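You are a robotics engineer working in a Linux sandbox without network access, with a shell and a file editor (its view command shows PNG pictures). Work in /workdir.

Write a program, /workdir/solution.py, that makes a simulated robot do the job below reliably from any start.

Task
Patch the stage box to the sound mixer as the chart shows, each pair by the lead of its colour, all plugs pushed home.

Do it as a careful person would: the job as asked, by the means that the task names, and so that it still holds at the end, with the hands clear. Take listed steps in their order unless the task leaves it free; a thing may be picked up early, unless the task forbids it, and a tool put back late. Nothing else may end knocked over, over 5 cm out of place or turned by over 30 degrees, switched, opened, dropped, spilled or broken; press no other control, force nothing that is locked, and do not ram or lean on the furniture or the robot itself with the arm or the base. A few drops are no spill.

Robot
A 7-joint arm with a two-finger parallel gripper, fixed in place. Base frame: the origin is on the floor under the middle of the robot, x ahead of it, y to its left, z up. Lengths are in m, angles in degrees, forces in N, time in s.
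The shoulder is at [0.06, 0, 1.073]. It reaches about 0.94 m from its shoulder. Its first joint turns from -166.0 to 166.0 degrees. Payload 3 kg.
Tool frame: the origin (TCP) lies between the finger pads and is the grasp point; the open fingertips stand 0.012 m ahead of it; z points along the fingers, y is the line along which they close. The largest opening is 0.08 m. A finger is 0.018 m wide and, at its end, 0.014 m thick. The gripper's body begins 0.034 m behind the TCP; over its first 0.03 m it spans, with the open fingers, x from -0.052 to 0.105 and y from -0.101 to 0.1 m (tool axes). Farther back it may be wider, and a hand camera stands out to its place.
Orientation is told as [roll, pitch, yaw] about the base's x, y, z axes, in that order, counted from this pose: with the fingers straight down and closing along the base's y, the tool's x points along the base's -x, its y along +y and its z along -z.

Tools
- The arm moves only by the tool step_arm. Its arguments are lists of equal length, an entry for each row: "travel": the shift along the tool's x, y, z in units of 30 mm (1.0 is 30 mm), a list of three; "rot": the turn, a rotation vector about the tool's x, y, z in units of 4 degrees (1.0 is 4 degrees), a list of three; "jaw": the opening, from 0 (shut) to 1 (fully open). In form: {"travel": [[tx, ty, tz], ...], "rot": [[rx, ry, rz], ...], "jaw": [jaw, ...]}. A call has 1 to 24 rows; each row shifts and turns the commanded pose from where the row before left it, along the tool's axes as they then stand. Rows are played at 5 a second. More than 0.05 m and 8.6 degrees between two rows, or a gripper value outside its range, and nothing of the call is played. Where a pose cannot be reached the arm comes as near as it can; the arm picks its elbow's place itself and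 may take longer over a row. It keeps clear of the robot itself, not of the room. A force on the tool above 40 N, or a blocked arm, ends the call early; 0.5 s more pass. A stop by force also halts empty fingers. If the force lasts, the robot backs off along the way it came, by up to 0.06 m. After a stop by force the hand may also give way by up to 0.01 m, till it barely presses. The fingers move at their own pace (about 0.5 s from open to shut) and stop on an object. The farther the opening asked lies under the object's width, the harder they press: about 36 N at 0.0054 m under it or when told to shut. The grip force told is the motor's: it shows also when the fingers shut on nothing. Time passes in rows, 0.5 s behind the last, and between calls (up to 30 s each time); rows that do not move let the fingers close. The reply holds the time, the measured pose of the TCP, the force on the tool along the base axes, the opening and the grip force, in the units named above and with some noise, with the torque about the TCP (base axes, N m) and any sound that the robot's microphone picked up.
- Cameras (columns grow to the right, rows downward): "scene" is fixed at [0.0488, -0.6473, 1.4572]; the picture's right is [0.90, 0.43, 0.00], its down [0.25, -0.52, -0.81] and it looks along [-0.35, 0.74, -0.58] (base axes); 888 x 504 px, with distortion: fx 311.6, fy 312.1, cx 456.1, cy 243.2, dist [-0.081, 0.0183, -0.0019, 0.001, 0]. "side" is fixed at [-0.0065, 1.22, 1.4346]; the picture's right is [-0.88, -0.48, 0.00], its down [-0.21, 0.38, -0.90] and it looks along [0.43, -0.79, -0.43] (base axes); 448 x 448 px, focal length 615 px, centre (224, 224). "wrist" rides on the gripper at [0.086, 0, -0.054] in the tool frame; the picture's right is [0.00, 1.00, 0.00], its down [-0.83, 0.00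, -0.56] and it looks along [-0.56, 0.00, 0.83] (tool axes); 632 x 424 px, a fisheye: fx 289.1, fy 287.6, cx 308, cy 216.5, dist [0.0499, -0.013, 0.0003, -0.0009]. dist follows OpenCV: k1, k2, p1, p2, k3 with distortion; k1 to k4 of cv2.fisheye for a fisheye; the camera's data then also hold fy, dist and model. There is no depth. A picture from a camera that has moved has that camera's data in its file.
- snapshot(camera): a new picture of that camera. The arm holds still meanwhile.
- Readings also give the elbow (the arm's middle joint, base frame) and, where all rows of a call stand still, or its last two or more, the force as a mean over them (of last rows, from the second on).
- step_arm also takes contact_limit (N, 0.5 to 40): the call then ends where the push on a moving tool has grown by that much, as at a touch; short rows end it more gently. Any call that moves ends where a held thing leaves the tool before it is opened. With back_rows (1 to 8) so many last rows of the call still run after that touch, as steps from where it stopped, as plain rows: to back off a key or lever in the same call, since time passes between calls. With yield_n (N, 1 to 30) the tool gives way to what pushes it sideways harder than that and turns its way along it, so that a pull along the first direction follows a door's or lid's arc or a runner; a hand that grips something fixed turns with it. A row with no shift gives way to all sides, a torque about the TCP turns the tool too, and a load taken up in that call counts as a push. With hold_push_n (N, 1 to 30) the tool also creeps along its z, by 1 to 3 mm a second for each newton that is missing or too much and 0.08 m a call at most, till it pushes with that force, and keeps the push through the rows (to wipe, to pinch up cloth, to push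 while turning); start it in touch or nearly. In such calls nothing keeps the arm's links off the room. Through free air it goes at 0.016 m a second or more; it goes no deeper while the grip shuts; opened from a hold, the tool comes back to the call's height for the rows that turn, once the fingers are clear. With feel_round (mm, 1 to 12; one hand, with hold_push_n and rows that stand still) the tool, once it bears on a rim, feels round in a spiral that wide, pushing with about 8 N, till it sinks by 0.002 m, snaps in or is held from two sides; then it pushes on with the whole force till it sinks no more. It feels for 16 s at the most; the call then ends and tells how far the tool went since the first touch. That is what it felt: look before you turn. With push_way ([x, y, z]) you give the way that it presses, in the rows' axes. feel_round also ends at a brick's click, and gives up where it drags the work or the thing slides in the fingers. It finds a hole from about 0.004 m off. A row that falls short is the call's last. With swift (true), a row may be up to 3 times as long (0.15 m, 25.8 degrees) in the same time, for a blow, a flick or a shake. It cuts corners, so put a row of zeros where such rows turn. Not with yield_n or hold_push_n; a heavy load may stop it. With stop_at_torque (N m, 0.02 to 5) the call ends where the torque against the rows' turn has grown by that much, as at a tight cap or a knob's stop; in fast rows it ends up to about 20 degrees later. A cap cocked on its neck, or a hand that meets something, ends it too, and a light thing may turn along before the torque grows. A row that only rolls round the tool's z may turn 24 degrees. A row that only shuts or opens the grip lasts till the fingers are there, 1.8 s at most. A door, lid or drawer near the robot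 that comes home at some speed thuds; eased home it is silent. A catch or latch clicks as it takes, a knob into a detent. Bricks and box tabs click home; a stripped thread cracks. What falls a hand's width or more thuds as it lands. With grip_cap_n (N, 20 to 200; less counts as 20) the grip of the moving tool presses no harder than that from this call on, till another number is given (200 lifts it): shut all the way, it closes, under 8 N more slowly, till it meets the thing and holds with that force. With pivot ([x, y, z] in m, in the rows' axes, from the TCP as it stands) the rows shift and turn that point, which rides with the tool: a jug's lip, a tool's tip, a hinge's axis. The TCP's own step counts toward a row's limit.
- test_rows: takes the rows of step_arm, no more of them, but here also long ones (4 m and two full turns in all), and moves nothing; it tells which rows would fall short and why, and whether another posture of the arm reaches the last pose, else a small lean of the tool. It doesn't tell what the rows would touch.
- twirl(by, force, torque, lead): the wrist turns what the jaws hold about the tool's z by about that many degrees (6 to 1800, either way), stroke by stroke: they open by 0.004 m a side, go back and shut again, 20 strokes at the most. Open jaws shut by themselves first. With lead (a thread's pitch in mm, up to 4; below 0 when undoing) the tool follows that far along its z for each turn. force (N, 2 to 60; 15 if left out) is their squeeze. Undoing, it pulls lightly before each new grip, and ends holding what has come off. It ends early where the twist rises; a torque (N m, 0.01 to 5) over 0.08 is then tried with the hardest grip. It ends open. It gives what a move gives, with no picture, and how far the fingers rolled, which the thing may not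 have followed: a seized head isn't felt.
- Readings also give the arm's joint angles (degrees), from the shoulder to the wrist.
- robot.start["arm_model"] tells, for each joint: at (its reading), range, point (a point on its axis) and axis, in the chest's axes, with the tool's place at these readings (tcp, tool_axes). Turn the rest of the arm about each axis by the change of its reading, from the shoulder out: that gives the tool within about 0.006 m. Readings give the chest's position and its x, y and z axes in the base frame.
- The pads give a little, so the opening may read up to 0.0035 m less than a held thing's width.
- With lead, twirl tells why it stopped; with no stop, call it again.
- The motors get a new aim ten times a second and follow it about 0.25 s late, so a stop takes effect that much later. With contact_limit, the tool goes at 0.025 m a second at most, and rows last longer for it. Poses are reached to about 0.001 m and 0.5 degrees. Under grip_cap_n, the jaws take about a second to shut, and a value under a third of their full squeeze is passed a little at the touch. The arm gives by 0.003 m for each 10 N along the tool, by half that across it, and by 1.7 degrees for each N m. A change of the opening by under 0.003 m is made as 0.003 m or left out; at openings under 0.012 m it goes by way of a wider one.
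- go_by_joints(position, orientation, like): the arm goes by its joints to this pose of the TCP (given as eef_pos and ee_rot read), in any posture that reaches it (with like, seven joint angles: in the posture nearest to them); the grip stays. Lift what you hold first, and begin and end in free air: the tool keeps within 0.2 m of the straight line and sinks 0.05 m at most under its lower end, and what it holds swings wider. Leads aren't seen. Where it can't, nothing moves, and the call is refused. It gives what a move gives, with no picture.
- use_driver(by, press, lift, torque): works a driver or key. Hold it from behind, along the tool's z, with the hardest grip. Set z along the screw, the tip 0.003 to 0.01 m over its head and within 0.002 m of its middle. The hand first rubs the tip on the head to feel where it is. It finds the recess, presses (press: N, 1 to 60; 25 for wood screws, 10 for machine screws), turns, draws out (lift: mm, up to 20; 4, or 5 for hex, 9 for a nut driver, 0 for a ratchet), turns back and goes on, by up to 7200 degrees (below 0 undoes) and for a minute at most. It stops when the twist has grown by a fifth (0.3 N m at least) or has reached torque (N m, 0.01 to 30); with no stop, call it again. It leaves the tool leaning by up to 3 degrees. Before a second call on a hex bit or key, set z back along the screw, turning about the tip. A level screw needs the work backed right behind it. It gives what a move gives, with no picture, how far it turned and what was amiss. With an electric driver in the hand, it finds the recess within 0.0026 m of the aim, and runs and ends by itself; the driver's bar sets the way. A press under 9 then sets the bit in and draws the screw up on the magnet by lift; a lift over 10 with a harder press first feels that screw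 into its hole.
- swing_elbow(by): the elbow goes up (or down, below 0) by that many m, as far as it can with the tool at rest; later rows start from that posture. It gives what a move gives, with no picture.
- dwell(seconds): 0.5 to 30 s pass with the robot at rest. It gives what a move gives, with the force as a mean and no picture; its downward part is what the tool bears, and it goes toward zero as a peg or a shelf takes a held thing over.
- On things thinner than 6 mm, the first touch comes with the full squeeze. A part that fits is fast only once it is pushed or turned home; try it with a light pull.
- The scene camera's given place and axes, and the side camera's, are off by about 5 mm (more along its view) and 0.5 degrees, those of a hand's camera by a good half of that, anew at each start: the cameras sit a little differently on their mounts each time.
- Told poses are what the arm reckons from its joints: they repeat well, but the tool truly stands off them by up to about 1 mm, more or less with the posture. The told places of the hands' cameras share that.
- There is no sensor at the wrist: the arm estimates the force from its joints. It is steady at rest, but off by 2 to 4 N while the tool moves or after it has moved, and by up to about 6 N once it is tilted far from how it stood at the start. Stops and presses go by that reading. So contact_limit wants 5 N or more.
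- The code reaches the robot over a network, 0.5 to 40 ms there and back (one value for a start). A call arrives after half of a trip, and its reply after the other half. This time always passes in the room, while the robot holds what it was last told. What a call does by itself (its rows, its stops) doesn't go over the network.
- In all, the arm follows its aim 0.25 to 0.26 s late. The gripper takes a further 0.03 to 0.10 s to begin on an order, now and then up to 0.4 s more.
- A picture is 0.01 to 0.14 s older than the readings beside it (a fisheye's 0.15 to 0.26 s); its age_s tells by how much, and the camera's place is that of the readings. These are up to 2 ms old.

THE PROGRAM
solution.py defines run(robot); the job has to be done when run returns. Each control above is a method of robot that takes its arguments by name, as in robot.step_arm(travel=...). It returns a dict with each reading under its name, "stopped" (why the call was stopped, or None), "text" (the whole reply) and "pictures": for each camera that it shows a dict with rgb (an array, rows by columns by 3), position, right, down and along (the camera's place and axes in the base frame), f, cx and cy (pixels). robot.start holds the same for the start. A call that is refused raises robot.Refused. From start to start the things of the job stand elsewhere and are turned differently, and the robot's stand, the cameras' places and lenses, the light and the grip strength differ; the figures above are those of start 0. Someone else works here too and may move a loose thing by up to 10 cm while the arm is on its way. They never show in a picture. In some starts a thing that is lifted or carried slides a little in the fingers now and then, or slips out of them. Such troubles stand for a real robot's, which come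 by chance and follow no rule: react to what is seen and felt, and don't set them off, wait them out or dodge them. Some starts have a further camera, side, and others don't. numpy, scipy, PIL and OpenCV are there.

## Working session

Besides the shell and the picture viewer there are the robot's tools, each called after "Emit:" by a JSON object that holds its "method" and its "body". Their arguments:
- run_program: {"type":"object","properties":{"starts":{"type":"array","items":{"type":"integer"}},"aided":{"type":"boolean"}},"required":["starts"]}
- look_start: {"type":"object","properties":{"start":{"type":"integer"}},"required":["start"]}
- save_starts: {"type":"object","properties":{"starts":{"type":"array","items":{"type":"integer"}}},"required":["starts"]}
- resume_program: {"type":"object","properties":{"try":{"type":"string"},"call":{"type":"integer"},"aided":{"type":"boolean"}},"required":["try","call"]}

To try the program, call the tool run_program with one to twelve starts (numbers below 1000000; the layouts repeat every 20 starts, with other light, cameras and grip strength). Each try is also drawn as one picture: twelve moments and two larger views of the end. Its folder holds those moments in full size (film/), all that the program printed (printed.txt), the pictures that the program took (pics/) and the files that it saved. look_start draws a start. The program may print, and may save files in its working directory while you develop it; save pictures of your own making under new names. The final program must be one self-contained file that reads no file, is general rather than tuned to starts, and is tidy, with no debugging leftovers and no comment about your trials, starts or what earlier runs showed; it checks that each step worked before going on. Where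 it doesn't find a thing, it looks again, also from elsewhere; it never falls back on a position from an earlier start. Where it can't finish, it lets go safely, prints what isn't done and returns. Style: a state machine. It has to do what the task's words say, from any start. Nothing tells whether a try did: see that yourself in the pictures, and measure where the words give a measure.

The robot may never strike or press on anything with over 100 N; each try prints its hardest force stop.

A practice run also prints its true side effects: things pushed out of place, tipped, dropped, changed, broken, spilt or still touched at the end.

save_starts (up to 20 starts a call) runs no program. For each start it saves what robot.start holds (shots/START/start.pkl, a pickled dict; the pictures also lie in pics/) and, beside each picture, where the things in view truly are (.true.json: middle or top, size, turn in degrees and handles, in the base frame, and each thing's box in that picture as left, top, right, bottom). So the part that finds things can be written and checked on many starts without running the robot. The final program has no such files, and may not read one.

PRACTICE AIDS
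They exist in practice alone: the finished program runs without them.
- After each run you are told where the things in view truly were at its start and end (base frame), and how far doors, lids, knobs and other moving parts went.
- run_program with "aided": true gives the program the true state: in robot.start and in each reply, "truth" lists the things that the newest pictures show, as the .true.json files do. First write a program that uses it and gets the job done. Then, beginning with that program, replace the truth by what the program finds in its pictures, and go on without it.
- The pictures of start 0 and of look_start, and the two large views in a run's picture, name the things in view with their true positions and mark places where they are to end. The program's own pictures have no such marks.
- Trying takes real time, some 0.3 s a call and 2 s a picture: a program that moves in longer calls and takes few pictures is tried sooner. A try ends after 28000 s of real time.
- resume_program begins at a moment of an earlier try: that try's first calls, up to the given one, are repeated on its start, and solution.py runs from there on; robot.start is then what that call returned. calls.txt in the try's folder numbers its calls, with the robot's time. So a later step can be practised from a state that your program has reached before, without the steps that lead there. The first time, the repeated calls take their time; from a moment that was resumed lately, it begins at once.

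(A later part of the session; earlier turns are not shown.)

```bash
cd /workdir && cat src/f_room.py
```

```text
# --------------------------------------------------------------------------
# Room for the hand
# --------------------------------------------------------------------------

class Purpose(Enum):
    """Why a plug is moved to another place on the table."""
    MAKE_ROOM = auto()    # for the hand; its cord stays as taut as it is
    DRAW_OUT = auto()     # so that its cord will just span to the socket of the other end
    TUG = auto()          # so that its cord pulls the other plug along


@dataclass
class Grasp:
    """A way to take a plug, with the plug as it will lie between the shut fingers."""
    plug: Plug
    pose: Pose
    opening: float    # of the fingers as they come down
    width: float      # of what they shut on

    def fits(self, opening):
        """Whether the shut fingers' opening is that of this grasp."""
        return abs(opening + PAD_GIVE - self.width) < 0.003

    def pose_for(self, laid):
        """The hand's pose that puts the plug in another place."""
        turn = laid.yaw - self.plug.yaw
        offset = Rotation.from_euler("z", turn, degrees=True).apply(self.pose.position - self.plug.centre)
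        return replace(self.pose, position=laid.centre + offset, yaw=self.pose.yaw + turn)


@lru_cache(maxsize=None)
def hand_points(opening):
    """Points all over the underside of the hand, in the tool frame."""
    parts = [grid(*(np.linspace(low, high, int(abs(high - low) / 0.009) + 2) for low, high in part[:2]), [max(part[2])])
             for part in hand_parts(opening)]
    return np.concatenate(parts)


def partner_of(end):
    return end[0], 1 - end[1]


def find_edge(views, front):
    """The table's front edge, as a box's face: the straightest step of colour before `front`."""
    centre = front.middle - 0.25 * front.inward - SOCKET_HEIGHT * UP
    sheet = Sheet(centre, front.right, -front.inward, 0.9, 0.4, 0.002)
    lines = [Box(front.middle - out * front.inward, front.yaw + turn)
             for out, turn in grid(np.arange(0.14, 0.36, 0.002), np.arange(-15, 15.1, 0.25))]
    cells = sheet.cells([line.middle + np.outer(np.linspace(-0.44, 0.44, 111), line.right) for line in lines])
    support = length = 0
    for view in views:
        image, covered = sheet.draw(view)
        image = np.log(cv2.medianBlur(image.astype(np.uint8), 9).astype(np.float32) + 25)
        step = np.linalg.norm(cv2.Sobel(image - blur(image, 3), cv2.CV_32F, 0, 1), axis=-1)
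        seen = sample(cv2.erode(covered.astype(np.float32), disc(5)), cells)
        support += (np.tanh(sample(step, cells) / 0.3) * seen).sum(1)
        length += seen.sum(1)
    return lines[np.argmax(support / (length + 20))]


class Table:
    """What is known of the things on the table, and where that leaves room for the hand."""

    def __init__(self, arm, boxes, marks, edge):
        self.arm, self.boxes, self.marks, self.edge = arm, boxes, marks, edge
        self.front, self.surveyed = between(boxes), list(boxes)
        self.height = boxes[0].middle[2] - SOCKET_HEIGHT
        self.sockets = {}      # (colour, box number): socket number
        self.seated = set()    # those of these ends that are plugged in
        self.loose = {}        # end: the plug that is to go there
        self.maps = []         # of the latest scan
        self.misses = []       # the hand's poses in which it failed to take a plug aside

    def socket(self, end):
        return self.boxes[end[1]].socket(self.sockets[end])

    def seated_plug(self, end):
        inward = self.boxes[end[1]].inward
        return Plug(end[0], self.socket(end) + (HOME_DEPTH - PIN_END) * inward, inward)

    def steadiness(self, end):
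        """The push on this end's socket that its box bears without sliding or turning."""
        lever = flat_distance(self.socket(end), self.boxes[end[1]].middle)
        return BOX_FRICTION / np.hypot(1, lever / FRICTION_RADIUS)

    def from_edge(self, point):
        return -self.edge.local(point)[..., 1]

    def slack(self, end):
        """How much cord is left over, and would shove the lead's other plug along, once this end is plugged in."""
        other, bend = self.loose.get(partner_of(end)), self.seated_plug(end).point(-CORD_BEND)
        return 0.0 if other is None else EASY_SPAN - flat_distance(bend, other.centre)

    def track_boxes(self, view):
        """Follow a box that is in view, since a push may shift it."""
        for number, box in enumerate(self.boxes):
            if abs(box.local(view.position)[0]) < 0.1:
                found = track_box(view, box, self.marks[number])
                ends = [0, SOCKETS - 1]
                if found is not None and np.linalg.norm(found.socket(ends) - box.socket(ends), axis=-1).max() > 0.001:
                    self.boxes[number] = found

    def hidden(self, view):
        """A mask of the pixels where the hand, a box or a seated plug hides the table."""
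        edges = np.linspace(-BOX_LENGTH / 2, BOX_LENGTH / 2, 11)
        solids = [box.middle + grid(stretch, [0, BOX_DEPTH], [-SOCKET_HEIGHT, BOX_HEIGHT - SOCKET_HEIGHT])
                  @ [box.right, box.inward, UP] for box in self.boxes for stretch in zip(edges, edges[1:])]
        solids += [self.seated_plug(end).solid(BOOT_END, BARREL_HALF, BARREL_RADIUS + 0.001) for end in self.seated]
        return np.maximum(view.hand, view.cover(solids))

    def map(self, view, centre, width, depth):
        centre = np.array([centre[0], centre[1], self.height + BARREL_RADIUS])
        sheet = Sheet(centre, self.front.right, -self.front.inward, width, depth, 0.001)
        return TableMap(view, sheet, self.hidden(view), self.from_edge(sheet.points) > 0.002)

    def clearance(self, pose, opening, others):
        """The least gap between the hand and the things that it must not touch."""
        points = pose.position + hand_points(round(opening, 3)) @ pose.axes.T
        body = points[(points - pose.position) @ pose.axes[:, 2] < -0.02]
        gaps = [min(box.distance(points).min() for box in self.boxes) - 0.003,
                body[:, 2].min() - self.height - 2 * BARREL_RADIUS]
        spines = [plug.spine() for plug in others if flat_distance(plug.centre, pose.position) < 0.1]
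        along = np.arange(BARREL_HALF, BOOT_END, -0.005)
        spines += [(self.seated_plug(end).point(along), np.where(along > -BARREL_HALF, 0.009, 0.006))
                   for end in self.seated if flat_distance(self.socket(end), pose.position) < 0.15]
        for centres, radii in spines:
            offsets = points[:, None] - centres
            offsets[..., 2] = np.maximum(offsets[..., 2], 0)
            gaps.append((np.linalg.norm(offsets, axis=-1) - radii).min())
        return float(min(gaps))

    def lean_for(self, end):
        """The least lean at which the arm can push a plug into this socket with some stretch to spare."""
        box = self.boxes[end[1]]
        for lean in range(4, 21):
            if self.arm.reaches(Pose(self.socket(end) + 0.01 * UP, box.yaw, lean), 0.008):
                break
        return lean

    def others(self, plug):
        return [other for other in self.loose.values()
                if other.colour != plug.colour or flat_distance(other.centre, plug.centre) > 0.03]

    def best_grasp(self, grasps, others, spare):
        """The first of some grasps that has ample room, or else the roomiest, or None."""
        best, most_room = None, spare - 0.0015
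        for grasp in grasps:
            if self.arm.reaches(grasp.pose, 2 * spare) and sum(map(grasp.pose.is_like, self.misses)) < 2:
                room = self.clearance(grasp.pose, grasp.opening, others)
                if room > most_room + 0.0005:
                    best, most_room = grasp, room
                if room > 0.002 + spare:
                    break
        return best

    def side_grasp(self, plug, end, spare=0.0, others=None):
        """A grasp by the flanks with which the plug can be pushed into its socket, or None."""
        side, lean = unit(np.cross(UP, plug.axis)), self.lean_for(end) + plug.slope

        def ways():
            for opening, aside, along in itertools.product((0.028, 0.024, 0.02), (0, -1, 1), (-0.002, -0.005, 0.001)):
                grip = plug.point(along) + aside * (opening / 2 - 0.0095) * side
                pose = Pose(grip + (FINGERTIP - DEEP_GRIP) * UP, plug.yaw, lean)
                yield Grasp(plug, pose, opening, 2 * BARREL_RADIUS)

        return self.best_grasp(ways(), self.others(plug) if others is None else others, spare)

    def any_grasp(self, plug, spare=0.0, daring=False):
        """A grasp that is good enough to move the plug: by the ends of its barrel or by its flanks, or None.

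        Fingers that both lean and stand askew may squeeze the plug out: that takes `daring`.
        """
        def stances(turn, skew):
            if heading(plug.yaw + turn) @ self.front.inward < 0:
                turn += 180
            both_ways = [(turn, lean) for lean in (0, 10, 18, 24, 28)]
            both_ways += [(turn + 180, -lean) for lean in (0, 10, 20, 30)]
            return [stance for stance in both_ways if daring or skew == 0 or abs(stance[1]) <= 10]

        def ways(skew):
            for aside, (turn, lean) in itertools.product((0, -0.003, 0.003), stances(90, skew)):
                pose = Pose(plug.centre + BARREL_HALF * abs(plug.axis[2]) * UP, plug.yaw + turn, lean).spun(skew)
                across, closing, along = pose.axes.T
                squared = Plug(plug.colour, plug.centre, closing * np.sign(closing @ plug.axis))
                pose = pose.shifted(aside * across - (FINGERTIP + PINCH_RISE) * along)
                yield Grasp(squared, pose, PINCH_OPENING, 2 * BARREL_HALF)
            squared = Plug(plug.colour, plug.centre, heading(plug.yaw + skew))
            for turn, lean in stances(0, skew):
                pose = Pose(plug.centre, squared.yaw + turn, lean)
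                rise = FINGER_HALF_WIDTH * abs(pose.axes[2, 0]) - DEEP_GRIP
                yield Grasp(squared, pose.shifted(rise * UP - FINGERTIP * pose.axes[:, 2]), 0.027, 2 * BARREL_RADIUS)

        grasps = (self.best_grasp(ways(skew), self.others(plug), spare) for skew in (0, -6, 6, -12, 12, -20, 20))
        return next((grasp for grasp in grasps if grasp is not None), None)

    def cord_grasp(self, plug, table_map, spare=0.0):
        """A grasp by a stretch of the plug's cord that no other cord lies beside or hangs over, or None."""
        eye = table_map.view.position
        hanging = [point for end in self.seated for point in self.seated_plug(end).point(np.arange(-0.13, 0, 0.01))]
        choices = [(length, point, yaw, skew) for length, point, yaw in table_map.follow_cord(plug)
                   if length > 0.045 and all(flat_distance(point, other) > 0.035 for other in hanging)
                   for skew in (0, -15, 15, -30, 30, -45, 45)]

        def ways():
            for length, point, yaw, skew in sorted(choices, key=lambda choice: choice[0] + 0.0015 * abs(choice[3])):
                slant, axis = np.radians(abs(skew)), -heading(yaw + skew)
                opening = 2 * (FINGER_HALF_WIDTH * np.tan(slant) + CORD_RADIUS / np.cos(slant) + 0.006)
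                swept = grid(np.linspace(-0.01, 0.01, 11), np.linspace(-1, 1, 31) * (opening / 2 + 0.013))
                swept = swept @ [axis, np.cross(UP, axis)]
                beside = point + swept[np.abs(swept @ heading(yaw + 90)) > 2.2 * CORD_RADIUS]
                if table_map.read(table_map.cords, beside).mean() > 0.02:
                    continue
                point = eye + (point - eye) * (self.height + CORD_RADIUS - eye[2]) / (point[2] - eye[2])
                trailing = Plug(plug.colour, point + length * axis, axis)
                for turn in (0, 180):
                    pose = Pose(point, trailing.yaw + turn).at_height(self.height + FINGERTIP + 0.0005)
                    yield Grasp(trailing, pose, opening, 2 * CORD_RADIUS)

        return self.best_grasp(ways(), [plug, *self.others(plug)], spare)

    def grasps_to_move(self, plug, table_map, spare, daring):
        """The grasps that there is room for to move a plug aside, the surest first."""
        grasps = [self.any_grasp(plug, spare), self.cord_grasp(plug, table_map, spare)]
        if daring and grasps[0] is None:
            grasps.append(self.any_grasp(plug, spare, daring))
        return [grasp for grasp in grasps if grasp is not None]

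    def nearest_map(self, point):
        return min(self.maps, key=lambda table_map: flat_distance(table_map.view.position, point))

    def on_table(self, across, from_edge):
        """The places on the table's top that are so far along its edge and so far in from it."""
        return (self.edge.middle + np.multiply.outer(across, self.edge.right) + from_edge * self.edge.inward
                + (self.height - self.edge.middle[2]) * UP)

    def crossing(self, colour):
        """How far along the table's edge a cord of this colour runs out over it, or None if none does."""
        def ridge(across):
            table_map = self.nearest_map(self.on_table(across, 0.0))
            share = table_map.cords - table_map.coloured if colour == "white" else table_map.shares[colour]
            return max(np.mean([[-0.5, 1, -0.5] @ table_map.read(share, self.on_table(
                across + slant * (from_edge - RIM) + np.array([-0.01, 0, 0.01]), from_edge))
                for from_edge in np.linspace(0.005, 0.015, 6)]) for slant in (-1, -0.5, 0, 0.5, 1))

        across = max(np.arange(-0.43, 0.43, 0.002), key=ridge)
        return across if ridge(across) > 0.5 else None

    def clutter(self, points):
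        """How surely something lies at these points of the table, by the latest scan."""
        nearest = self.nearest_map(points.mean(0))
        return nearest.read(nearest.clutter, points)

    def in_the_way(self, end):
        """The ends whose plugs this end's plug would shut in, or its cord would sweep against the box.

        So are those that can hardly be taken even now, as each lead that is plugged in makes that harder.
        """
        box, width = self.boxes[end[1]], 0.105 if partner_of(end) in self.seated else 0.05
        afterwards = copy(self)
        afterwards.seated = self.seated | {end}

        def is_at_risk(plug):
            aside = np.abs((plug.spine()[0] - self.socket(end)) @ box.right).min()
            return aside < width or aside < 0.15 and afterwards.any_grasp(plug, SPARE) is None

        def is_hemmed_in(plug):
            from_boxes = min(each.distance(plug.centre) for each in self.boxes)
            return from_boxes < 0.05 and self.any_grasp(plug, 2 * SPARE) is None

        return [other for other, plug in self.loose.items()
                if other != end and (box.distance(plug.centre) < 0.1 and is_at_risk(plug) or is_hemmed_in(plug))]

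    def awkwardness(self, laid, end, source, others):
        """How ill a place suits a plug whose cord comes from `source`, as a length."""
        from_boxes = min(box.distance(laid.centre) for box in self.boxes)
        own_socket = self.front.local(self.socket(end))[0]
        past_socket = np.sign(own_socket) * (self.front.local(laid.centre)[0] - own_socket)
        spine, side = laid.spine()[0], np.cross(UP, laid.axis)
        beside = laid.centre + grid([-0.008, 0, 0.008], np.linspace(-0.016, 0.016, 11)) @ [laid.axis, side]
        cord = laid.centre + np.outer(np.arange(0.03, 0.2, 0.01), unit((source - laid.centre) * [1, 1, 0]))
        gap, cord_gap = 0.04, 0.03
        for other in others:
            gap = min(gap, np.linalg.norm(spine[:, None] - other.point([BOOT_END, 0, 0.02, PIN_END]), axis=-1).min())
            cord_gap = min(cord_gap, np.linalg.norm(cord - other.centre, axis=-1).min())
        return (0.15 * self.clutter(spine).mean() + 0.1 * self.clutter(beside).mean() - 4 * gap - 4 * cord_gap
                + 2 * max(0.15 - from_boxes, 0) + 2 * max(0.05 - self.from_edge(laid.centre), 0)
                + 1.5 * max(0.02 - past_socket, 0))

    def free_place(self, end, grasp, purpose):
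        """The hand's pose for laying a plug where it can be taken by its flanks, or None."""
        plug, partner, others = grasp.plug, partner_of(end), self.others(grasp.plug)
        boot, bend = self.seated_plug(partner).point([BOOT_END, -CORD_BEND])
        if partner in self.seated:
            source, tether = bend, CORD_LENGTH
        else:
            source, tether = self.loose[partner].centre if partner in self.loose else plug.point(-CORD_LENGTH), np.inf
        anchor, span, least, weight = {
            Purpose.MAKE_ROOM: (source, flat_distance(plug.centre, source), -np.inf, 1),
            Purpose.DRAW_OUT: (bend, EASY_SPAN, -np.inf, 2),
            Purpose.TUG: (source, CORD_LENGTH - 2 * BOOT_END + TUG_LENGTH, -0.6 * TUG_LENGTH, 2),
        }[purpose]
        swing = 0.5 * np.clip(wrap(plug.yaw - yaw_of(plug.centre - source)), -40, 40)
        side = np.sign(self.front.local(self.socket(end))[0])
        places = []
        for across, from_edge in grid(np.arange(0.1, 0.431, 0.015), np.arange(0.025, 0.2, 0.005)):
            centre = self.edge.middle + side * across * self.edge.right + from_edge * self.edge.inward
            centre[2] = self.height + BARREL_RADIUS
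            pull = flat_distance(centre, anchor) - span
            if least < pull < max(EASY_SPAN - span, 0) + 0.06 and flat_distance(centre, boot) < tether:
                laid = Plug(plug.colour, centre, heading(yaw_of(centre - source) + swing))
                cost = (0.5 * flat_distance(centre, plug.centre) + 0.5 * abs(from_edge - self.from_edge(plug.centre))
                        + weight * abs(pull) + self.awkwardness(laid, end, source, others))
                places.append((cost, laid))
        best_places = [laid for _, laid in sorted(places, key=lambda place: place[0])[:80]]
        for springs, place, turn in itertools.product(((0, -12, 12), (0,)), best_places, (0, -15, 15, -30, 30)):
            laid = [Plug(place.colour, place.centre, heading(place.yaw + turn + spring)) for spring in springs]
            pose = grasp.pose_for(laid[0])
            if (self.arm.reaches(pose) and self.clearance(pose, grasp.opening, others) > 0.001
                    and all(self.side_grasp(each, end, SPARE, others) for each in laid)):
                return pose
        return None
```

```bash
cd /workdir && sed -n 1,330p src/g_job.py
```

```text
# --------------------------------------------------------------------------
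# The job, as a state machine: each state does one step and returns the next
# --------------------------------------------------------------------------

class Job:
    def __init__(self, robot):
        self.arm = Arm(robot)
        self.table = None
        self.views = []           # of the boxes, while they are surveyed
        self.glimpse = None
        self.end = None           # the end that is being worked on: (colour, box number)
        self.grasp = None
        self.held = None          # the plug in the fingers, in the tool frame
        self.hole = None          # where the hole of its socket was seen
        self.purpose = None       # of moving a plug aside
        self.daring = False       # whether a grasp that may well miss will do for that
        self.parted = None        # the hand's pose when it last let go of something
        self.proud = None         # how far a plug in its socket is from home
        self.snapped = set()      # the ends that were heard to snap in
        self.home = set()         # the ends that were home when last seen
        self.tries = Counter()

    def run(self):
        state = self.look_round
        while state is not None:
            try:
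                state = state()
            except self.arm.robot.Refused as refusal:
                print("The robot refused a call:", refusal)
                state = self.give_up if self.spent("refusals", 3) else self.let_go
            except Snagged:
                state = self.give_up if self.spent("snags", 8) else self.unhook

    def spent(self, what, limit):
        """Count one more try at something, and tell whether that is one too many."""
        self.tries[what] += 1
        return self.tries[what] > limit

    # ---- moves that several states use

    def rise(self, height):
        """Draw the empty hand up by so much."""
        if not self.arm.creep(self.arm.within_reach(self.arm.pose.shifted(height * UP))):
            raise Snagged

    def travel(self, pose, opening=None):
        """Take the empty hand to a pose, over everything that is on the table."""
        floor = (self.table.height if self.table else USUAL_TABLE_HEIGHT) + TRAVEL_HEIGHT
        if self.arm.position[2] < floor - 0.005:
            self.rise(floor - self.arm.position[2])
        if opening is not None:
            self.arm.asked_opening = opening
        over = self.arm.within_reach(pose.at_height(max(floor, pose.position[2])))
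        stopped = self.arm.move(over, step=0.045, turn=8)
        if self.parted is not None and self.arm.is_pulled():
            raise Snagged
        if not stopped and self.arm.is_twisted() and abs(pose.lean) < 25:
            self.arm.move(self.arm.within_reach(over.at_height(floor + 0.12)), step=0.045)
            self.arm.untwist()
            stopped = self.arm.move(over, step=0.045)
        return stopped or (self.arm.move(pose, step=0.025) if pose.position[2] < floor else None)

    def swing(self, yaw, radius):
        """Take the hand round the shoulder, high over the table."""
        arm = self.arm
        now = yaw_of(arm.position - arm.shoulder)
        arc = [Pose(arm.shoulder + radius * heading(angle), angle, 5).at_height(USUAL_TABLE_HEIGHT + 0.33)
               for angle in np.linspace(now, yaw, int(abs(yaw - now) / 40) + 2)[1:]]
        arm.move(*arc, step=0.045, turn=8)

    def open_fingers(self, opening):
        """Let go, and note where that was."""
        self.arm.grip(opening)
        self.held, self.parted = None, self.arm.pose

    def reach_over(self, pose, opening):
        """Like `travel`, but by the direct way if the hand is nearly there."""
        if flat_distance(self.arm.position, pose.position) > 0.06 or abs(wrap(self.arm.pose.yaw - pose.yaw)) > 35:
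            return self.travel(pose, opening)
        self.arm.asked_opening = opening
        return self.arm.move(pose, step=0.015)

    def look_from(self, box, across, out, height, turn=0.0, lean=0.0):
        """A view from a place given in a box's own axes."""
        position = box.middle + across * box.right - out * box.inward + (height - SOCKET_HEIGHT) * UP
        self.travel(self.arm.within_reach(Pose(position, box.yaw + turn, lean)), FULL_OPENING)
        self.arm.wait()
        return self.arm.look()

    def in_room(self, plug):
        """A plug given in the tool frame, in the base frame."""
        pose = self.arm.pose
        return replace(plug, centre=pose.position + pose.axes @ plug.centre, axis=pose.axes @ plug.axis)

    def in_hand(self, plug):
        """A plug given in the base frame, in the tool frame."""
        pose = self.arm.pose
        return replace(plug, centre=(plug.centre - pose.position) @ pose.axes, axis=plug.axis @ pose.axes)

    # ---- states: the boxes and the chart

    def look_round(self):
        """Look for the blue stage box, turning farther aside each time."""
        turns = (0, -45, 45, -90, 90, -20, 20, -135, 135)
        if self.spent("looks round", len(turns)):
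            return self.wind_up
        ahead = yaw_of(np.array(self.arm.robot.start["eef_pos"]) - self.arm.shoulder)
        yaw = float(np.clip(ahead + turns[self.tries["looks round"] - 1], -150, 150))
        radius = 0.5
        for _ in range(2):
            self.swing(yaw, radius)
            self.glimpse = glimpse_stage_box(self.arm.look(), self.arm.shoulder)
            if self.glimpse is None:
                return self.look_round
            yaw = yaw_of(self.glimpse.middle - self.arm.shoulder)
            radius = np.clip(flat_distance(self.glimpse.middle, self.arm.shoulder) - 0.15, 0.35, 0.62)
        return self.survey_boxes

    def survey_boxes(self):
        """Measure both rows of sockets, and with them the camera's error on its mount."""
        self.views = [self.look_from(self.glimpse, 0, 0.13, 0.18, lean=30)]
        stage = find_row(self.views[0], self.glimpse)
        if stage is None:
            return self.look_round
        for side in (1, -1):
            guess = Box(stage.middle + side * 1.2 * BOX_LENGTH * stage.right, stage.yaw)
            self.views.append(self.look_from(guess, 0, 0.12, 0.16, lean=30))
            mixer = find_row(self.views[-1], guess)
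            if mixer is not None:
                break
        else:
            return self.look_round
        from_above = []
        for box in (mixer, stage):
            for side in (1, -1):
                self.views.append(self.look_from(box, 0.03 * side, 0.06, 0.13, turn=32 * side, lean=20))
            from_above.insert(0, [self.look_from(box, across, *OVERVIEW) for across in (-0.05, 0.05)])
        boxes, all_views = [stage, mixer], sum(from_above, self.views)
        for search in (0.009, 0.005, 0.003):
            boxes, self.arm.mount_error, miss = calibrate(all_views, boxes, self.arm.mount_error, search)
        if miss > 0.7:
            self.arm.mount_error = np.zeros(6)
            return self.look_round
        marks = [known_marks(views, box) for views, box in zip(from_above, boxes)]
        self.table = Table(self.arm, boxes, marks, find_edge(sum(from_above, []), between(boxes)))
        return self.study_chart

    def study_chart(self):
        """Read the chart against the labels on the boxes, from one place after another."""
        labels = [read_labels(self.views, box) for box in self.table.boxes]
        places = [(0, 0.0, 0.24, 0, 48), (0.06, -0.02, 0.27, 0, 44), (-0.06, -0.02, 0.27, 0, 44),
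                  (0, 0.04, 0.22, 0, 52), (0.15, 0.0, 0.25, 0, 48), (-0.15, 0.0, 0.25, 0, 48)]
        for place in places:
            chart = read_chart(self.look_from(self.table.front, *place), self.table.boxes, labels)
            if chart is not None:
                self.table.sockets = {(colour, box): pair[box] for colour, pair in chart.items() for box in (0, 1)}
                return self.scan
        return self.look_round

    # ---- states: which plug is next

    def pending(self):
        """The ends that are still to be plugged in, in the order of their turns.

        They go from the gap between the boxes outward, so that no plug is carried across a seated cord.
        Of two that are as far from the gap, the one nearer to the table's edge is made fast first.
        """
        table = self.table

        def turn(end):
            from_gap = np.argsort(np.argsort([flat_distance(table.boxes[end[1]].socket(index), table.front.middle)
                                              for index in range(SOCKETS)]))[table.sockets[end]]
            from_edge = table.from_edge(table.loose[end].centre) if end in table.loose else 0.0
            return self.tries["failed", end] // 4, from_gap, from_edge

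        ends = [end for end in table.sockets if end not in table.seated and self.tries["failed", end] < 12]
        return sorted(ends, key=turn)

    def scan(self):
        """Find the loose plugs, with more views as long as the next one is missing."""
        table = self.table
        if not self.pending():
            return self.inspect
        near = np.sign(table.front.local(self.arm.position)[0]) or 1.0
        places = [(0.2 * near, *OVERVIEW), (-0.2 * near, *OVERVIEW), (-0.36 * near, 0.08, 0.2, 0, -15),
                  (0, *OVERVIEW), (0.36 * near, 0.08, 0.2, 0, -15),
                  (0.18 * near, 0.08, 0.14, 0, 10), (-0.18 * near, 0.08, 0.14, 0, 10),
                  (-0.16, 0.14, 0.2, 70, -15), (0.16, 0.14, 0.2, -70, -15)]
        table.maps, sightings = [], []
        wanted = 1 if table.loose else len(table.sockets)
        for across, *stance in places:
            view = self.look_from(table.front, across, *stance)
            table.track_boxes(view)
            middle = table.front.middle + across * table.front.right - 0.14 * table.front.inward
            table.maps.append(table.map(view, middle, 0.56, 0.42))
            for plug in (plug for colour in COLOURS for plug in table.maps[-1].find_plugs(colour)):
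                plug.score *= 1 - 0.5 * max(flat_distance(plug.centre, view.position) - 0.1, 0)
                sightings.append(plug)
            self.assign(sightings, 0.62)
            if len(table.maps) >= 2 and all(end in table.loose for end in self.pending()[:wanted]):
                break
        else:
            self.assign(sightings, 0.5)
        return self.choose

    def assign(self, sightings, least_score):
        """Pair the surest of the plugs that were seen with the ends that still need one, each on its own side."""
        table = self.table

        def merit(plug, end):
            across = table.front.local(plug.centre)[0] * table.front.local(table.socket(end))[0] < 0
            return plug.score * (0.75 if across else 1) - 0.05 * flat_distance(plug.centre, table.socket(end)) ** 2

        table.loose = {}
        for colour in COLOURS:
            ends = [(colour, box) for box in (0, 1) if (colour, box) not in table.seated]
            plugs = distinct(plug for plug in sightings if plug.colour == colour and plug.score > least_score)
            merits = np.array([[merit(plug, end) for end in ends] for plug in plugs])
            if merits.size:
                table.loose.update((ends[e], plugs[p]) for p, e in zip(*linear_sum_assignment(-merits)))

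    def choose(self):
        """Settle on a plug, and on whether it or another one must be moved aside first."""
        table, pending = self.table, self.pending()
        next_ends = [end for k, end in enumerate(pending) if all(earlier[1] != end[1] for earlier in pending[:k])]
        for end, choosy in [(end, True) for end in next_ends] + [(end, False) for end in pending]:
            if end not in table.loose:
                continue
            self.daring = not choosy
            chores = [(partner_of(end), Purpose.DRAW_OUT)] if table.slack(end) > 0.08 else []
            chores += [(other, Purpose.MAKE_ROOM) for other in table.in_the_way(end)]
            chores = [chore for chore in chores if self.tries["chores", end, chore] < 5]
            for chore in chores:
                if self.plan_move(*chore):
                    self.tries["chores", end, chore] += 1
                    return self.move_aside
            if chores and choosy:
                continue
            grasp = table.side_grasp(table.loose[end], end, SPARE)
            if (grasp is None or self.tries["picks", end] >= 2) and self.plan_move(end, Purpose.MAKE_ROOM):
                return self.move_aside
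            if grasp is not None:
                self.end, self.grasp = end, grasp
                return self.pick_up
        for self.end in pending:
            if (self.end not in table.loose and partner_of(self.end) in table.seated
                    and table.crossing(self.end[0]) is not None and not self.spent(("hauls", self.end), 4)):
                return self.haul_in
        return self.inspect if self.spent("idle scans", 3) else self.scan

    def find_place(self, grasps):
        """Settle on the first of some grasps with which the plug can be laid elsewhere: the pose for that, or None."""
        for grasp in grasps:
            place = self.table.free_place(self.end, grasp, self.purpose)
            if place is not None:
                self.grasp = grasp
                return place
        return None

    def plan_move(self, end, purpose):
        """Get ready to move this end's plug, or else to tug at it by its lead's other plug.

        Tells whether there is a grasp and a place for that.
        """
        table, ways = self.table, [(end, purpose)]
        if partner_of(end) in table.loose and self.tries["moves", partner_of(end)] < 3:
            ways.append((partner_of(end), Purpose.TUG))
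        for self.end, self.purpose in ways:
            plug = table.loose[self.end]
            grasps = table.grasps_to_move(plug, table.nearest_map(plug.centre), SPARE / 2, self.daring)
            if grasps:
                return self.find_place(grasps) is not None
        return False

    def failed(self, state):
        """Count a failure against the end in hand, and go on with a state."""
        self.tries["failed", self.end] += 1
        return state

    # ---- states: taking a plug

    def close_up(self, pose):
        """Measure the chosen plug from a pose over it: (the plug, a map of its surroundings), or None."""
        guess = self.table.loose[self.end]
        if self.travel(pose, self.grasp.opening):
            return None
        for offset in (None, 0.04 * UP, 0.03 * UP - 0.04 * heading(pose.yaw)):
            if offset is not None:
                self.arm.move(self.arm.within_reach(pose.shifted(offset)), step=0.015)
            view = self.arm.look()
            near = self.table.map(view, guess.centre, 0.32, 0.32)
            plugs = [plug for plug in near.find_plugs(guess.colour) if plug.score > 0.35
                     and flat_distance(plug.centre, guess.centre) < 0.025 and plug.axis @ guess.axis > 0.8]
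            if plugs:
                break
        else:
            return None
        lying = fit_plug(plugs[0], view, np.array([0.002, 0.002, 1e-5, 6.0, 0.01]))
        raised = fit_plug(plugs[0], view, np.array([0.003, 0.003, 0.003, 6.0, 3.0]))
        return (raised if raised.centre[2] > lying.centre[2] + 0.0015 and raised.score > lying.score else lying), near

    def descend(self, pose):
        """Lower the open fingers, gently at the last.  Tells whether they got there."""
        self.arm.move(pose.shifted(0.02 * UP), step=0.015)
        self.arm.move(pose, step=0.0025, contact_limit=9)
        return self.arm.is_at(pose)

    def lay_down(self, pose):
        """Lower the held plug till it lies on the table."""
        if not self.arm.move(pose.shifted(0.015 * UP), step=0.012):
            self.arm.move(pose, step=0.003, contact_limit=7)

    def pick_up(self):
        """Take the plug by its flanks, lift it and see how it sits in the fingers."""
        table, arm = self.table, self.arm
        self.tries["picks", self.end] += 1
        found = self.close_up(self.grasp.pose.shifted(HOVER * UP))
        grasp = found and table.side_grasp(found[0], self.end)
        if not grasp:
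            return self.failed(self.scan)
        plug, near = found
        pose = grasp.pose
        reach = np.arange(0.0105, grasp.opening / 2 + 0.016, 0.001)
        swept = pose.position + grid(np.linspace(-0.01, 0.01, 9), [*-reach, *reach]) @ [plug.axis, pose.axes[:, 1]]
        if (near.read(near.clutter, swept) > 0.6).mean() > 0.02:
            pose = pose.at_height(max(pose.position[2], table.height + FINGERTIP + 2 * CORD_RADIUS - 0.0003))
        self.grasp, arm.asked_opening = replace(grasp, pose=pose), grasp.opening
        if not self.descend(pose):
            return self.failed(self.let_go)
        centre = (plug.centre - arm.position) @ arm.axes * [1, 0, 1]
```

```bash
cd /workdir && sed -n 330,610p src/g_job.py; cat src/z_debug.py; cat mkres.py
```

```text
        centre = (plug.centre - arm.position) @ arm.axes * [1, 0, 1]
        self.held = Plug(plug.colour, centre, unit(plug.axis @ arm.axes * [1, 0, 1]))
        arm.grip(0.0, grip_cap_n=200)
        if not grasp.fits(arm.opening):
            return self.failed(self.let_go)
        lifted = arm.creep(arm.within_reach(pose.at_height(table.height + CARRY_HEIGHT)))
        return self.carry if lifted and self.measure_held(arm.look()) else self.failed(self.put_back)

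    def measure_held(self, view):
        """Fit the plug in the fingers anew.  Tells whether it is there and sits well enough to be plugged in."""
        if not self.grasp.fits(self.arm.opening):
            return False
        guess = self.in_room(self.held)
        plug = fit_plug(guess, view, np.array([0.003, 0.0007, 0.0015, 1.0, 3.0]))
        self.held = self.in_hand(plug)
        return plug.score > 0.4 and self.held.centre[2] < FINGERTIP

    def move_aside(self):
        """Take the plug in any way that there is room for, and lay it where it can be taken by its flanks."""
        table, arm = self.table, self.arm
        over = table.loose[self.end].centre - 0.02 * table.front.inward + 0.07 * UP
        found = self.close_up(arm.within_reach(Pose(over, table.front.yaw)))
        if found is None:
            return self.failed(self.scan)
        table.loose[self.end] = found[0]
        place = self.find_place(table.grasps_to_move(*found, 0.0, self.daring))
        if place is None:
            return self.failed(self.choose)
        grasp = self.grasp
        if self.reach_over(grasp.pose.shifted(HOVER * UP), grasp.opening) or not self.descend(grasp.pose):
            table.misses.append(grasp.pose)
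            return self.failed(self.let_go)
        arm.grip(0.0, grip_cap_n=20)
        high = table.height + 0.06
        clear = grasp.pose.shifted(0.03 * unit(place.position - grasp.pose.position)).at_height(high)
        if not (grasp.fits(arm.opening) and arm.creep(grasp.pose.shifted(0.008 * UP), clear, place.at_height(high))):
            table.misses.append(grasp.pose)
            return self.failed(self.put_back)
        self.lay_down(place.shifted(0.001 * UP))
        self.tries["picks", self.end] = 0
        return self.failed(self.let_go) if self.spent(("moves", self.end), 3) else self.let_go

    def haul_in(self):
        """Bring up a plug that hangs over the table's edge, by running its cord round the shut fingers."""
        table, arm = self.table, self.arm
        side = np.sign(table.front.local(table.socket(self.end))[0])
        boot = table.seated_plug(partner_of(self.end)).point(BOOT_END)
        far = np.clip(table.edge.local(boot)[0] + 0.95 * CORD_LENGTH * side, -0.43, 0.43)
        stops = (table.crossing(self.end[0]) - 0.035 * side, RIM), (far - 0.12 * side, RIM), (far, 0.13)
        first, *path = (Pose(table.on_table(*stop) + (FINGERTIP + 0.001) * UP, table.edge.yaw) for stop in stops)
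        if not self.travel(first.shifted(HOVER * UP), 0.0) and self.descend(first):
            arm.creep(*map(arm.within_reach, path))
        self.parted = arm.pose
        self.rise(0.04)
        return self.scan

    # ---- states: plugging in

    def entry_pose(self, socket, gap):
        """The hand's pose with the held plug in line with a socket and its tip `gap` before it."""
        axis, box = self.held.axis, self.table.boxes[self.end[1]]
        pose = Pose(socket - gap * box.inward, box.yaw - np.degrees(np.arcsin(axis[1])),
                    np.degrees(np.arctan2(axis[2], -axis[0])))
        return pose.shifted(-pose.axes @ self.held.point(PIN_END))

    def carry(self):
        """Bring the plug before its socket."""
        pose = self.entry_pose(self.table.socket(self.end), 0.027)
        if (self.arm.move(pose.at_height(self.table.height + CARRY_HEIGHT), step=0.02, turn=6)
                or self.arm.move(pose, step=0.005, contact_limit=12)):
            return self.failed(self.put_back)
        return self.aim

    def aim(self):
        """Measure the pin and the socket's ring in one picture, and put the tip before the hole."""
        arm, box = self.arm, self.table.boxes[self.end[1]]
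        view = arm.look()
        if not self.measure_held(view):
            return self.failed(self.put_back)
        plug, socket = self.in_room(self.held), self.table.socket(self.end)
        hidden = np.maximum(view.fingers, view.cover([plug.solid(BOOT_END, BARREL_HALF, BARREL_RADIUS),
                                                      plug.solid(BARREL_HALF, PIN_END, PIN_RADIUS)]))
        pixel = locate_ring(view, box, socket, 0.005, hidden)
        if pixel is None and self.tries["failed", self.end] == 0:
            return self.failed(self.put_back)
        self.hole = socket if pixel is None else view.hit(pixel, socket, box.inward)
        arm.move(self.entry_pose(self.hole, 0.008), step=0.008)
        arm.move(self.entry_pose(self.hole, 0.003))
        return self.insert

    def depth(self):
        """How far the held plug's tip is in its socket."""
        return (self.in_room(self.held).point(PIN_END) - self.hole) @ self.table.boxes[self.end[1]].inward

    def insert(self):
        """Enter the hole gently, feeling for it if need be, and push the plug in."""
        arm, inward = self.arm, self.table.boxes[self.end[1]].inward
        arm.heard = ""
        arm.shift((0.01 - self.depth()) * inward, step=0.001, contact_limit=12)
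        if self.depth() < 0.004:
            arm.wait(3, hold_push_n=10, feel_round=4, push_way=(inward @ arm.axes).tolist())
        if self.depth() < 0.004:
            arm.shift(-0.03 * inward, step=0.005)
            return self.failed(self.put_back) if self.spent(("aims", self.end), 1) else self.aim
        arm.shift((HOME_DEPTH - 0.007 - self.depth()) * inward + SAG * UP, step=0.002, contact_limit=15)
        self.ease_in(HOME_DEPTH + 0.003 - self.depth(), self.table.steadiness(self.end) + 3)
        return self.release

    def ease_in(self, way, most):
        """Push on by small steps and stop soon after the snap, lest the box be shoved along.

        Tells whether the push grew to `most` before there was a snap.
        """
        arm, inward = self.arm, self.table.boxes[self.end[1]].inward
        start, steps_after_snap = arm.position, 0
        for _ in range(24):
            steps_after_snap += "snap" in arm.heard
            stopped = arm.opening < 0.006 or arm.shift(0.0012 * inward)
            push = -inward @ arm.reading["wrist_force"]
            if push > most and not stopped and "snap" not in arm.heard:
                return True
            if stopped or steps_after_snap == 3 or (arm.position - start) @ inward > way or push > 32:
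                break
        return False

    def release(self):
        """Open the fingers, ease them off the box's face and draw them up."""
        self.table.seated.add(self.end)
        if "snap" in self.arm.heard:
            self.snapped.add(self.end)
        self.open_fingers(0.022)
        self.arm.shift(-0.005 * self.table.boxes[self.end[1]].inward, step=0.003)
        self.rise(0.025)
        return self.check

    def gap(self, end, view):
        """How far a plug in its socket is from home, or None if it isn't seen there."""
        home = self.table.seated_plug(end)
        slack = np.array([0.003, 0.0007, 0.0005, 1.0, 0.5])
        plug = max((fit_plug(Plug(end[0], home.point(-proud), home.axis), view, slack, pin=False)
                    for proud in (0.002, 0.011, 0.02)), key=lambda plug: plug.score)
        return float((home.centre - plug.centre) @ home.axis) if plug.score > 0.75 else None

    def gap_from_above(self):
        """Look down on the socket that is being worked on, and measure its plug's gap."""
        table, end = self.table, self.end
        over = table.seated_plug(end).point(-0.01) + 0.065 * UP
        self.reach_over(self.arm.within_reach(Pose(over, table.boxes[end[1]].yaw, table.lean_for(end))), 0.022)
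        return self.gap(end, self.arm.look())

    def check(self):
        """See whether the plug is home.  Unless it plainly is, its box may have been pushed along."""
        table, end, presses = self.table, self.end, self.tries["presses", self.end]
        self.proud = self.gap_from_above() if end in self.snapped and not presses else None
        if self.proud is None or abs(self.proud) > HOME_TOLERANCE:
            table.track_boxes(self.look_from(table.boxes[end[1]], 0, *OVERVIEW))
            self.proud = self.gap_from_above()
        self.home.discard(end)
        if self.proud is None or self.proud > 2 * HOME_TOLERANCE:
            self.snapped.discard(end)
        if self.proud is None:
            table.seated.discard(end)
            return self.failed(self.scan)
        table.seated.add(end)
        if end in self.snapped:
            is_home = self.proud < HOME_TOLERANCE or presses >= 1
        else:
            is_home = self.proud < HOME_TOLERANCE / 2 and presses >= 2
        if is_home:
            self.home.add(end)
        shoved = flat_distance(table.boxes[end[1]].middle, table.surveyed[end[1]].middle) > FARTHEST_SHOVE
        return self.scan if is_home or presses >= (2 if shoved else 5) else self.press

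    def press(self):
        """Push a plug home by the back of its barrel, with the fingers nearly shut round its boot.

        A plug that is stiffer than its box is steady takes brisk strokes, against which the box's mass holds it.
        """
        arm, table = self.arm, self.table
        self.tries["presses", self.end] += 1
        arm.heard = ""
        home, lead_in = table.seated_plug(self.end), 0.004
        behind = home.point(-self.proud - BARREL_HALF - lead_in - FINGER_HALF_WIDTH)
        if self.descend(Pose(behind + (FINGERTIP - 0.007) * UP, home.yaw, table.lean_for(self.end))):
            arm.grip(0.0095)
            arm.shift((lead_in - 0.001) * home.axis)
            way, most = max(self.proud, 0) + 0.004, table.steadiness(self.end) - 2
            for _ in range(0 if self.end in self.snapped else 2):
                if not self.ease_in(way, most) or arm.stroke(home.axis):
                    break
            else:
                self.ease_in(way, most + 5)
            arm.shift(-0.008 * home.axis, step=0.004)
        return self.release

    def inspect(self):
        """Look at every socket once more, as one lead may have tugged at another."""
        table = self.table
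        for number, box in enumerate(table.boxes):
            table.track_boxes(self.look_from(box, 0, *OVERVIEW))
            for half in (-1, 1):
                view = self.look_from(table.boxes[number], 0.06 * half, 0.025, TRAVEL_HEIGHT, lean=4)
                for end, index in table.sockets.items():
                    if end[1] == number and (index - (SOCKETS - 1) / 2) * half > 0:
                        gap = self.gap(end, view)
                        if gap is None or gap > 2 * HOME_TOLERANCE:
                            self.home.discard(end)
                        settled = end not in table.seated if gap is None else end in self.home and gap < HOME_TOLERANCE
                        if not settled and not self.spent(("doubts", end), 2):
                            self.end = end
                            return self.check
        return self.wind_up

    # ---- states: when a step has failed, and the end

    def put_back(self):
        """Lay a held plug down where it was taken."""
        arm, pose = self.arm, self.grasp.pose
        height = max(arm.position[2], self.table.height + CARRY_HEIGHT) if self.held else arm.position[2]
        if arm.opening > 0.002 and not arm.move(arm.pose.at_height(height), pose.at_height(height), step=0.02):
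            self.lay_down(pose.shifted(0.003 * UP))
        return self.let_go

    def let_go(self):
        """Open the fingers as wide as they came down, and draw them up."""
        self.open_fingers(self.arm.asked_opening or max(self.grasp.opening, 0.026))
        self.rise(0.04)
        return self.take_stock

    def unhook(self):
        """Get a cord off the fingers: go back to where it caught, open wider, and step farther aside each time."""
        arm, count = self.arm, self.tries["snags"]
        if self.parted is None:
            return self.give_up
        low = self.parted.shifted(0.015 * UP)
        arm.move(low.at_height(max(arm.position[2], low.position[2])), step=0.02)
        arm.creep(low)
        arm.grip(0.065)
        arm.creep(low.shifted(0.012 * (count // 2) * (-1) ** count * low.axes[:, 1]))
        return self.take_stock

    def take_stock(self):
        """Take the job up again with an empty hand, at the first thing that is in doubt."""
        if self.table is None or not self.table.sockets:
            return self.look_round
        return self.check if self.end in self.table.seated - self.home else self.scan

    def give_up(self):
        """Lay down whatever is in the fingers, and take the hand clear if that can be done."""
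        if self.spent("givings up", 1):
            return self.report
        if self.grasp is not None and self.arm.asked_opening == 0:
            self.put_back()
            self.let_go()
        return self.wind_up

    def wind_up(self):
        """Take the hand clear."""
        if self.table is not None:
            front = self.table.front
            self.travel(Pose(front.middle - 0.16 * front.inward + 0.22 * UP, front.yaw), FULL_OPENING)
        return self.report

    def report(self):
        """Tell what isn't done."""
        if self.table is None or not self.table.sockets:
            print("Not done: no lead is plugged in, as the boxes or the chart could not be made out.")
        elif len(self.home) == len(self.table.sockets):
            print("All leads are plugged in as the chart shows.")
        else:
            for colour, box in sorted(set(self.table.sockets) - self.home):
                print(f"Not done: the {colour} lead is not home in the {('stage box', 'mixer')[box]}.")
        return None


def run(robot):
    Job(robot).run()


# ---------------- debug only ----------------
from copy import deepcopy
import pickle, time, traceback
np.set_printoptions(precision=4, suppress=True, linewidth=200)
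LOG = []; LINES = []
STOP_AFTER = None
RESUME = None
def say(*a): LINES.append(" ".join(str(x) for x in a))
def mm(v): return np.round(np.asarray(v) * 1000, 1).tolist()
_look = Arm.look
def look(self):
    v = _look(self); LOG.append(dict(reading={k: x for k, x in self.reading.items() if k not in ('pictures', 'text','truth')}, mount=self.mount_error.copy(), state=CUR[0], end=CUR[1], truth=TRUTH[0]))
    say(f"  pic {len(LOG)}"); return v
Arm.look = look
CUR = [None, None]; TRUTH = [None]; NCALL = [0]
_play = Arm.play
def play(self, travel, rot, **o):
    r = _play(self, travel, rot, **o); x = self.reading
    F = np.array(x['wrist_force'])
    if QUIET[0] is not None: QUIET[0].append(x); return r
    if r or 'grip_cap_n' in o or 'feel_round' in o or x.get('heard') or np.linalg.norm(F) > 8 or 'short' in x['text']:
        say(f"  call{NCALL[0]} t{x['t']:.0f} {o} F{x['wrist_force']} op{x['opening']} rot{x['ee_rot']} heard={x.get('heard')} stop={r}", 'SHORT' if 'short' in x['text'] else '')
    return r
Arm.play = play
_unt = Arm.untwist
def untwist(self):
    a = self.reading['joint angles']; t = self.reading['t']; _unt(self); say('  untwist', a, self.reading['joint angles'], round(self.reading['t'] - t, 1), self.reading['stopped'])
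Arm.untwist = untwist
_free = Table.free_place
def free_place(self, end, g, d):
    t = time.process_time(); p = _free(self, end, g, d)
    if CUR[0] != 'choose' or p is None: say('  place', end, d.name, f"grasp op{g.opening:.3f} yaw{wrap(g.pose.yaw - self.front.yaw):.0f} lean{g.pose.lean:.0f} roll{g.pose.roll:.0f} w{g.width*1000:.0f} ->", None if p is None else (mm(self.front.local(p.position)[:2]), round(wrap(p.yaw - self.front.yaw))), f"{time.process_time() - t:.1f}s")
    return p
Table.free_place = free_place
_fit = fit_plug
def fit_plug(g, view, slack, pin=True):
    p = _fit(g, view, slack, pin); side = unit(np.cross(UP, g.axis)); d = p.centre - g.centre
    say(f"  fit {p.colour} d{mm([d @ g.axis, d @ side, d[2]])} yaw{wrap(p.yaw - g.yaw):.1f} slope{p.slope:.1f} z{p.centre[2]:.4f} s{p.score:.2f}")
    LOG[-1].setdefault('fits', []).append((deepcopy(g.__dict__), deepcopy(p.__dict__), slack)); return p
_gap = Job.gap
def gap(self, end, view):
    d = _gap(self, end, view); say(f"  gap {end} {d if d is None else round(d * 1000, 1)} heard={self.arm.heard}"); return d
Job.gap = gap
_push = Job.ease_in
def ease_in(self, way, most):
    QUIET[0] = []; inward = self.table.boxes[self.end[1]].inward; p0 = self.arm.position; d0 = self.depth() if self.held else 0
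    r = _push(self, way, most); R = QUIET[0]; QUIET[0] = None
    say(f"  push from {d0 * 1000:.1f} way {way * 1000:.1f} most {most:.0f} stiff {r}:", ' '.join(f"{(np.array(x['eef_pos']) - p0) @ inward * 1000:.1f}/{-inward @ x['wrist_force']:.0f}{'*' if x.get('heard') else ''}" for x in R), 'grip', R[-1]['grip_force'] if R else '')
    return r
Job.ease_in = ease_in
_stroke = Arm.stroke
def stroke(self, d):
    p0 = self.position; r = _stroke(self, d); say(f"  stroke {(self.position - p0) @ d * 1000:.1f} heard={self.heard}"); return r
Arm.stroke = stroke
_desc = Job.descend
def descend(self, pose):
    r = _desc(self, pose); say(f"  descend {r} miss{mm((self.arm.position - pose.position) @ pose.axes)} F{self.arm.reading['wrist_force']}"); return r
Job.descend = descend
QUIET = [None]; TR = []
_track = track_box
def track_box(view, box, marks):
    f = _track(view, box, marks); e = [0, 5]
    if f is not None:
        s = match_marks(top_marks(view, f, 0.05), marks); TR.append((s[45:56, 45:56].max(), max(s[45:56, :21].max(), s[45:56, 80:].max())))
    if f is None or np.abs(f.socket(e) - box.socket(e)).max() > 0.0007: say('  track', None if f is None else (mm(box.local(f.socket(e))[:, :2] - box.local(box.socket(e))[:, :2])))
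    return f
class Rob:
    def __init__(s, r): s.r = r; s.start = r.start; s.Refused = r.Refused
    def __getattr__(s, n):
        f = getattr(s.r, n)
        def g(**k):
            x = f(**k); NCALL[0] += 1
            if n == 'snapshot': TRUTH[0] = x.get('truth')
            return x
        return g
def run(robot):
    rob = Rob(robot); t0 = time.process_time(); short = []
    if RESUME:
        import base64, zlib
        S = pickle.loads(zlib.decompress(base64.b64decode(RESUME))); rob.start = {**S['start'], **robot.start}
    job = Job(rob)
    if RESUME:
        job.arm.mount_error = S['mount']; job.arm.shoulder = S['shoulder']
        T = job.table = Table(job.arm, [Box(*b) for b in S['boxes']], S['marks'], None); T.sockets = S['sockets']; T.seated = S['seated']; T.edge = Box(*S['edge'])
        job.home = set(T.seated); job.snapped = set(T.seated); job.look_round = lambda: job.scan
    def wrap_state(name):
        f = getattr(Job, name)
        def g(self):
            CUR[:] = name, self.end
            say(f"{name} {self.end if name not in ('scan', 'choose') else ''} call{NCALL[0]} t{self.arm.reading['t']:.0f}")
            n = f(self); T = self.table
            if name == 'survey_boxes' and T: say('  ', T.boxes, mm(self.arm.mount_error[:3]), np.degrees(self.arm.mount_error[3:]))
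            if name == 'study_chart': say('  ', T.sockets)
            if name == 'scan':
                if T.edge is not None and not hasattr(T,'said'): T.said = say('   edge', mm(T.front.local(T.edge.middle)[1]), T.edge.yaw)
                say('  ', ' '.join(f"{e[0][0]}{e[1]}:{p.score:.2f}({T.front.local(p.centre)[0]*1000:.0f},{T.front.local(p.centre)[1]*1000:.0f},{wrap(p.yaw-T.front.yaw):.0f})" for e, p in T.loose.items()))
            if name == 'aim' and self.held: say('  held', mm(self.held.centre), self.held.axis, 'hole', mm(self.hole - T.socket(self.end)) if hasattr(self, 'hole') else '')
            if T and LOG: LOG[-1]['table'] = dict(boxes=[(b.middle, b.yaw) for b in T.boxes], sockets=dict(T.sockets), seated=set(T.seated), loose={e: p.__dict__.copy() for e, p in T.loose.items()})
            if name in ('pick_up', 'move_aside', 'put_back', 'press', 'unhook', 'haul_in') : short.append(f"{self.purpose.name[:2].lower() if name == 'move_aside' else name[:2] if name != 'pick_up' else ''}{self.end[0][0]}{self.end[1]}" + ('' if n.__name__ == 'carry' or name != 'pick_up' else '!'))
            if STOP_AFTER and STOP_AFTER(name, self): return None
            return n
        g.__name__ = name
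        setattr(Job, name, g)
    for name in STATES: 
        if hasattr(Job, name): wrap_state(name)
    try: job.run()
    except Exception: say(traceback.format_exc()); print(traceback.format_exc()[-600:])
    print(' '.join(short), f"| pics {len(LOG)} calls {NCALL[0]} cpu {time.process_time() - t0:.0f}", 'track min %.2f margin %.2f' % (min(a for a, b in TR), min(a - b for a, b in TR)) if TR else '')
    pickle.dump(LOG, open('log.pkl', 'wb')); open('trace.txt', 'w').write("\n".join(LINES))
STATES = "look_round survey_boxes study_chart scan choose pick_up move_aside carry aim insert release check press inspect put_back let_go unhook wind_up haul_in".split()
"""mkres.py RUN CALL [python expr of (name, job) to stop after]"""
import sys,zlib,base64,subprocess
subprocess.run(['./mk.sh','debug'])
from common_dev import *
import core
run,call=sys.argv[1],sys.argv[2]
d=glob.glob(f'runs/{run}*')[0]; lines=open(d+'/trace.txt').read().split('\n')
k=next(i for i,l in enumerate(lines) if l.startswith(f'scan  call{call} '))
i=[int(l.split()[1]) for l in lines[:k] if l.startswith('  pic ')][-1]
L,V=run_views(run,core.View)
t=L[i]['table']; t0=next(l['table'] for l in L[1:] if 'table' in l); s=[n for n in range(1,len(L)) if L[n]['state']=='survey_boxes']
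b0=[core.Box(*b) for b in t0['boxes']]; mount=L[i]['mount']; marks=[]
for ns,b in zip((s[-2:],s[-6:-4]),b0):
    vs=[V[n] for n in ns]; [v.correct(mount) for v in vs]; marks.append(core.known_marks(vs,b))
if os.environ.get('SEATED'): t['seated']={({c[0]:c for c in core.COLOURS}[x[0]],int(x[1])) for x in os.environ['SEATED'].split()}
f=[n for n in range(1,len(L)) if L[n]['state']=='scan'][:2]; e=core.find_edge([V[n] for n in f],core.between(b0))
st=load(int(re.search(r'start(\d+)',d).group(1))%20); st={k:v for k,v in st.items() if k in('arm_model','chest axes','chest position')}
sh=st["chest position"]+np.array(st["chest axes"]).T@st["arm_model"]["point"][1]
S=dict(start=st,shoulder=sh,mount=mount,boxes=t['boxes'],marks=marks,sockets=t['sockets'],seated=t['seated'],edge=(e.middle,e.yaw))
open('solution.py','a').write(f"\nRESUME = {base64.b64encode(zlib.compress(pickle.dumps(S)))!r}\n"+(f"STOP_AFTER = lambda name, job: {sys.argv[3]}\n" if len(sys.argv)>3 else ''))
print(len(t['seated']),'seated')
```

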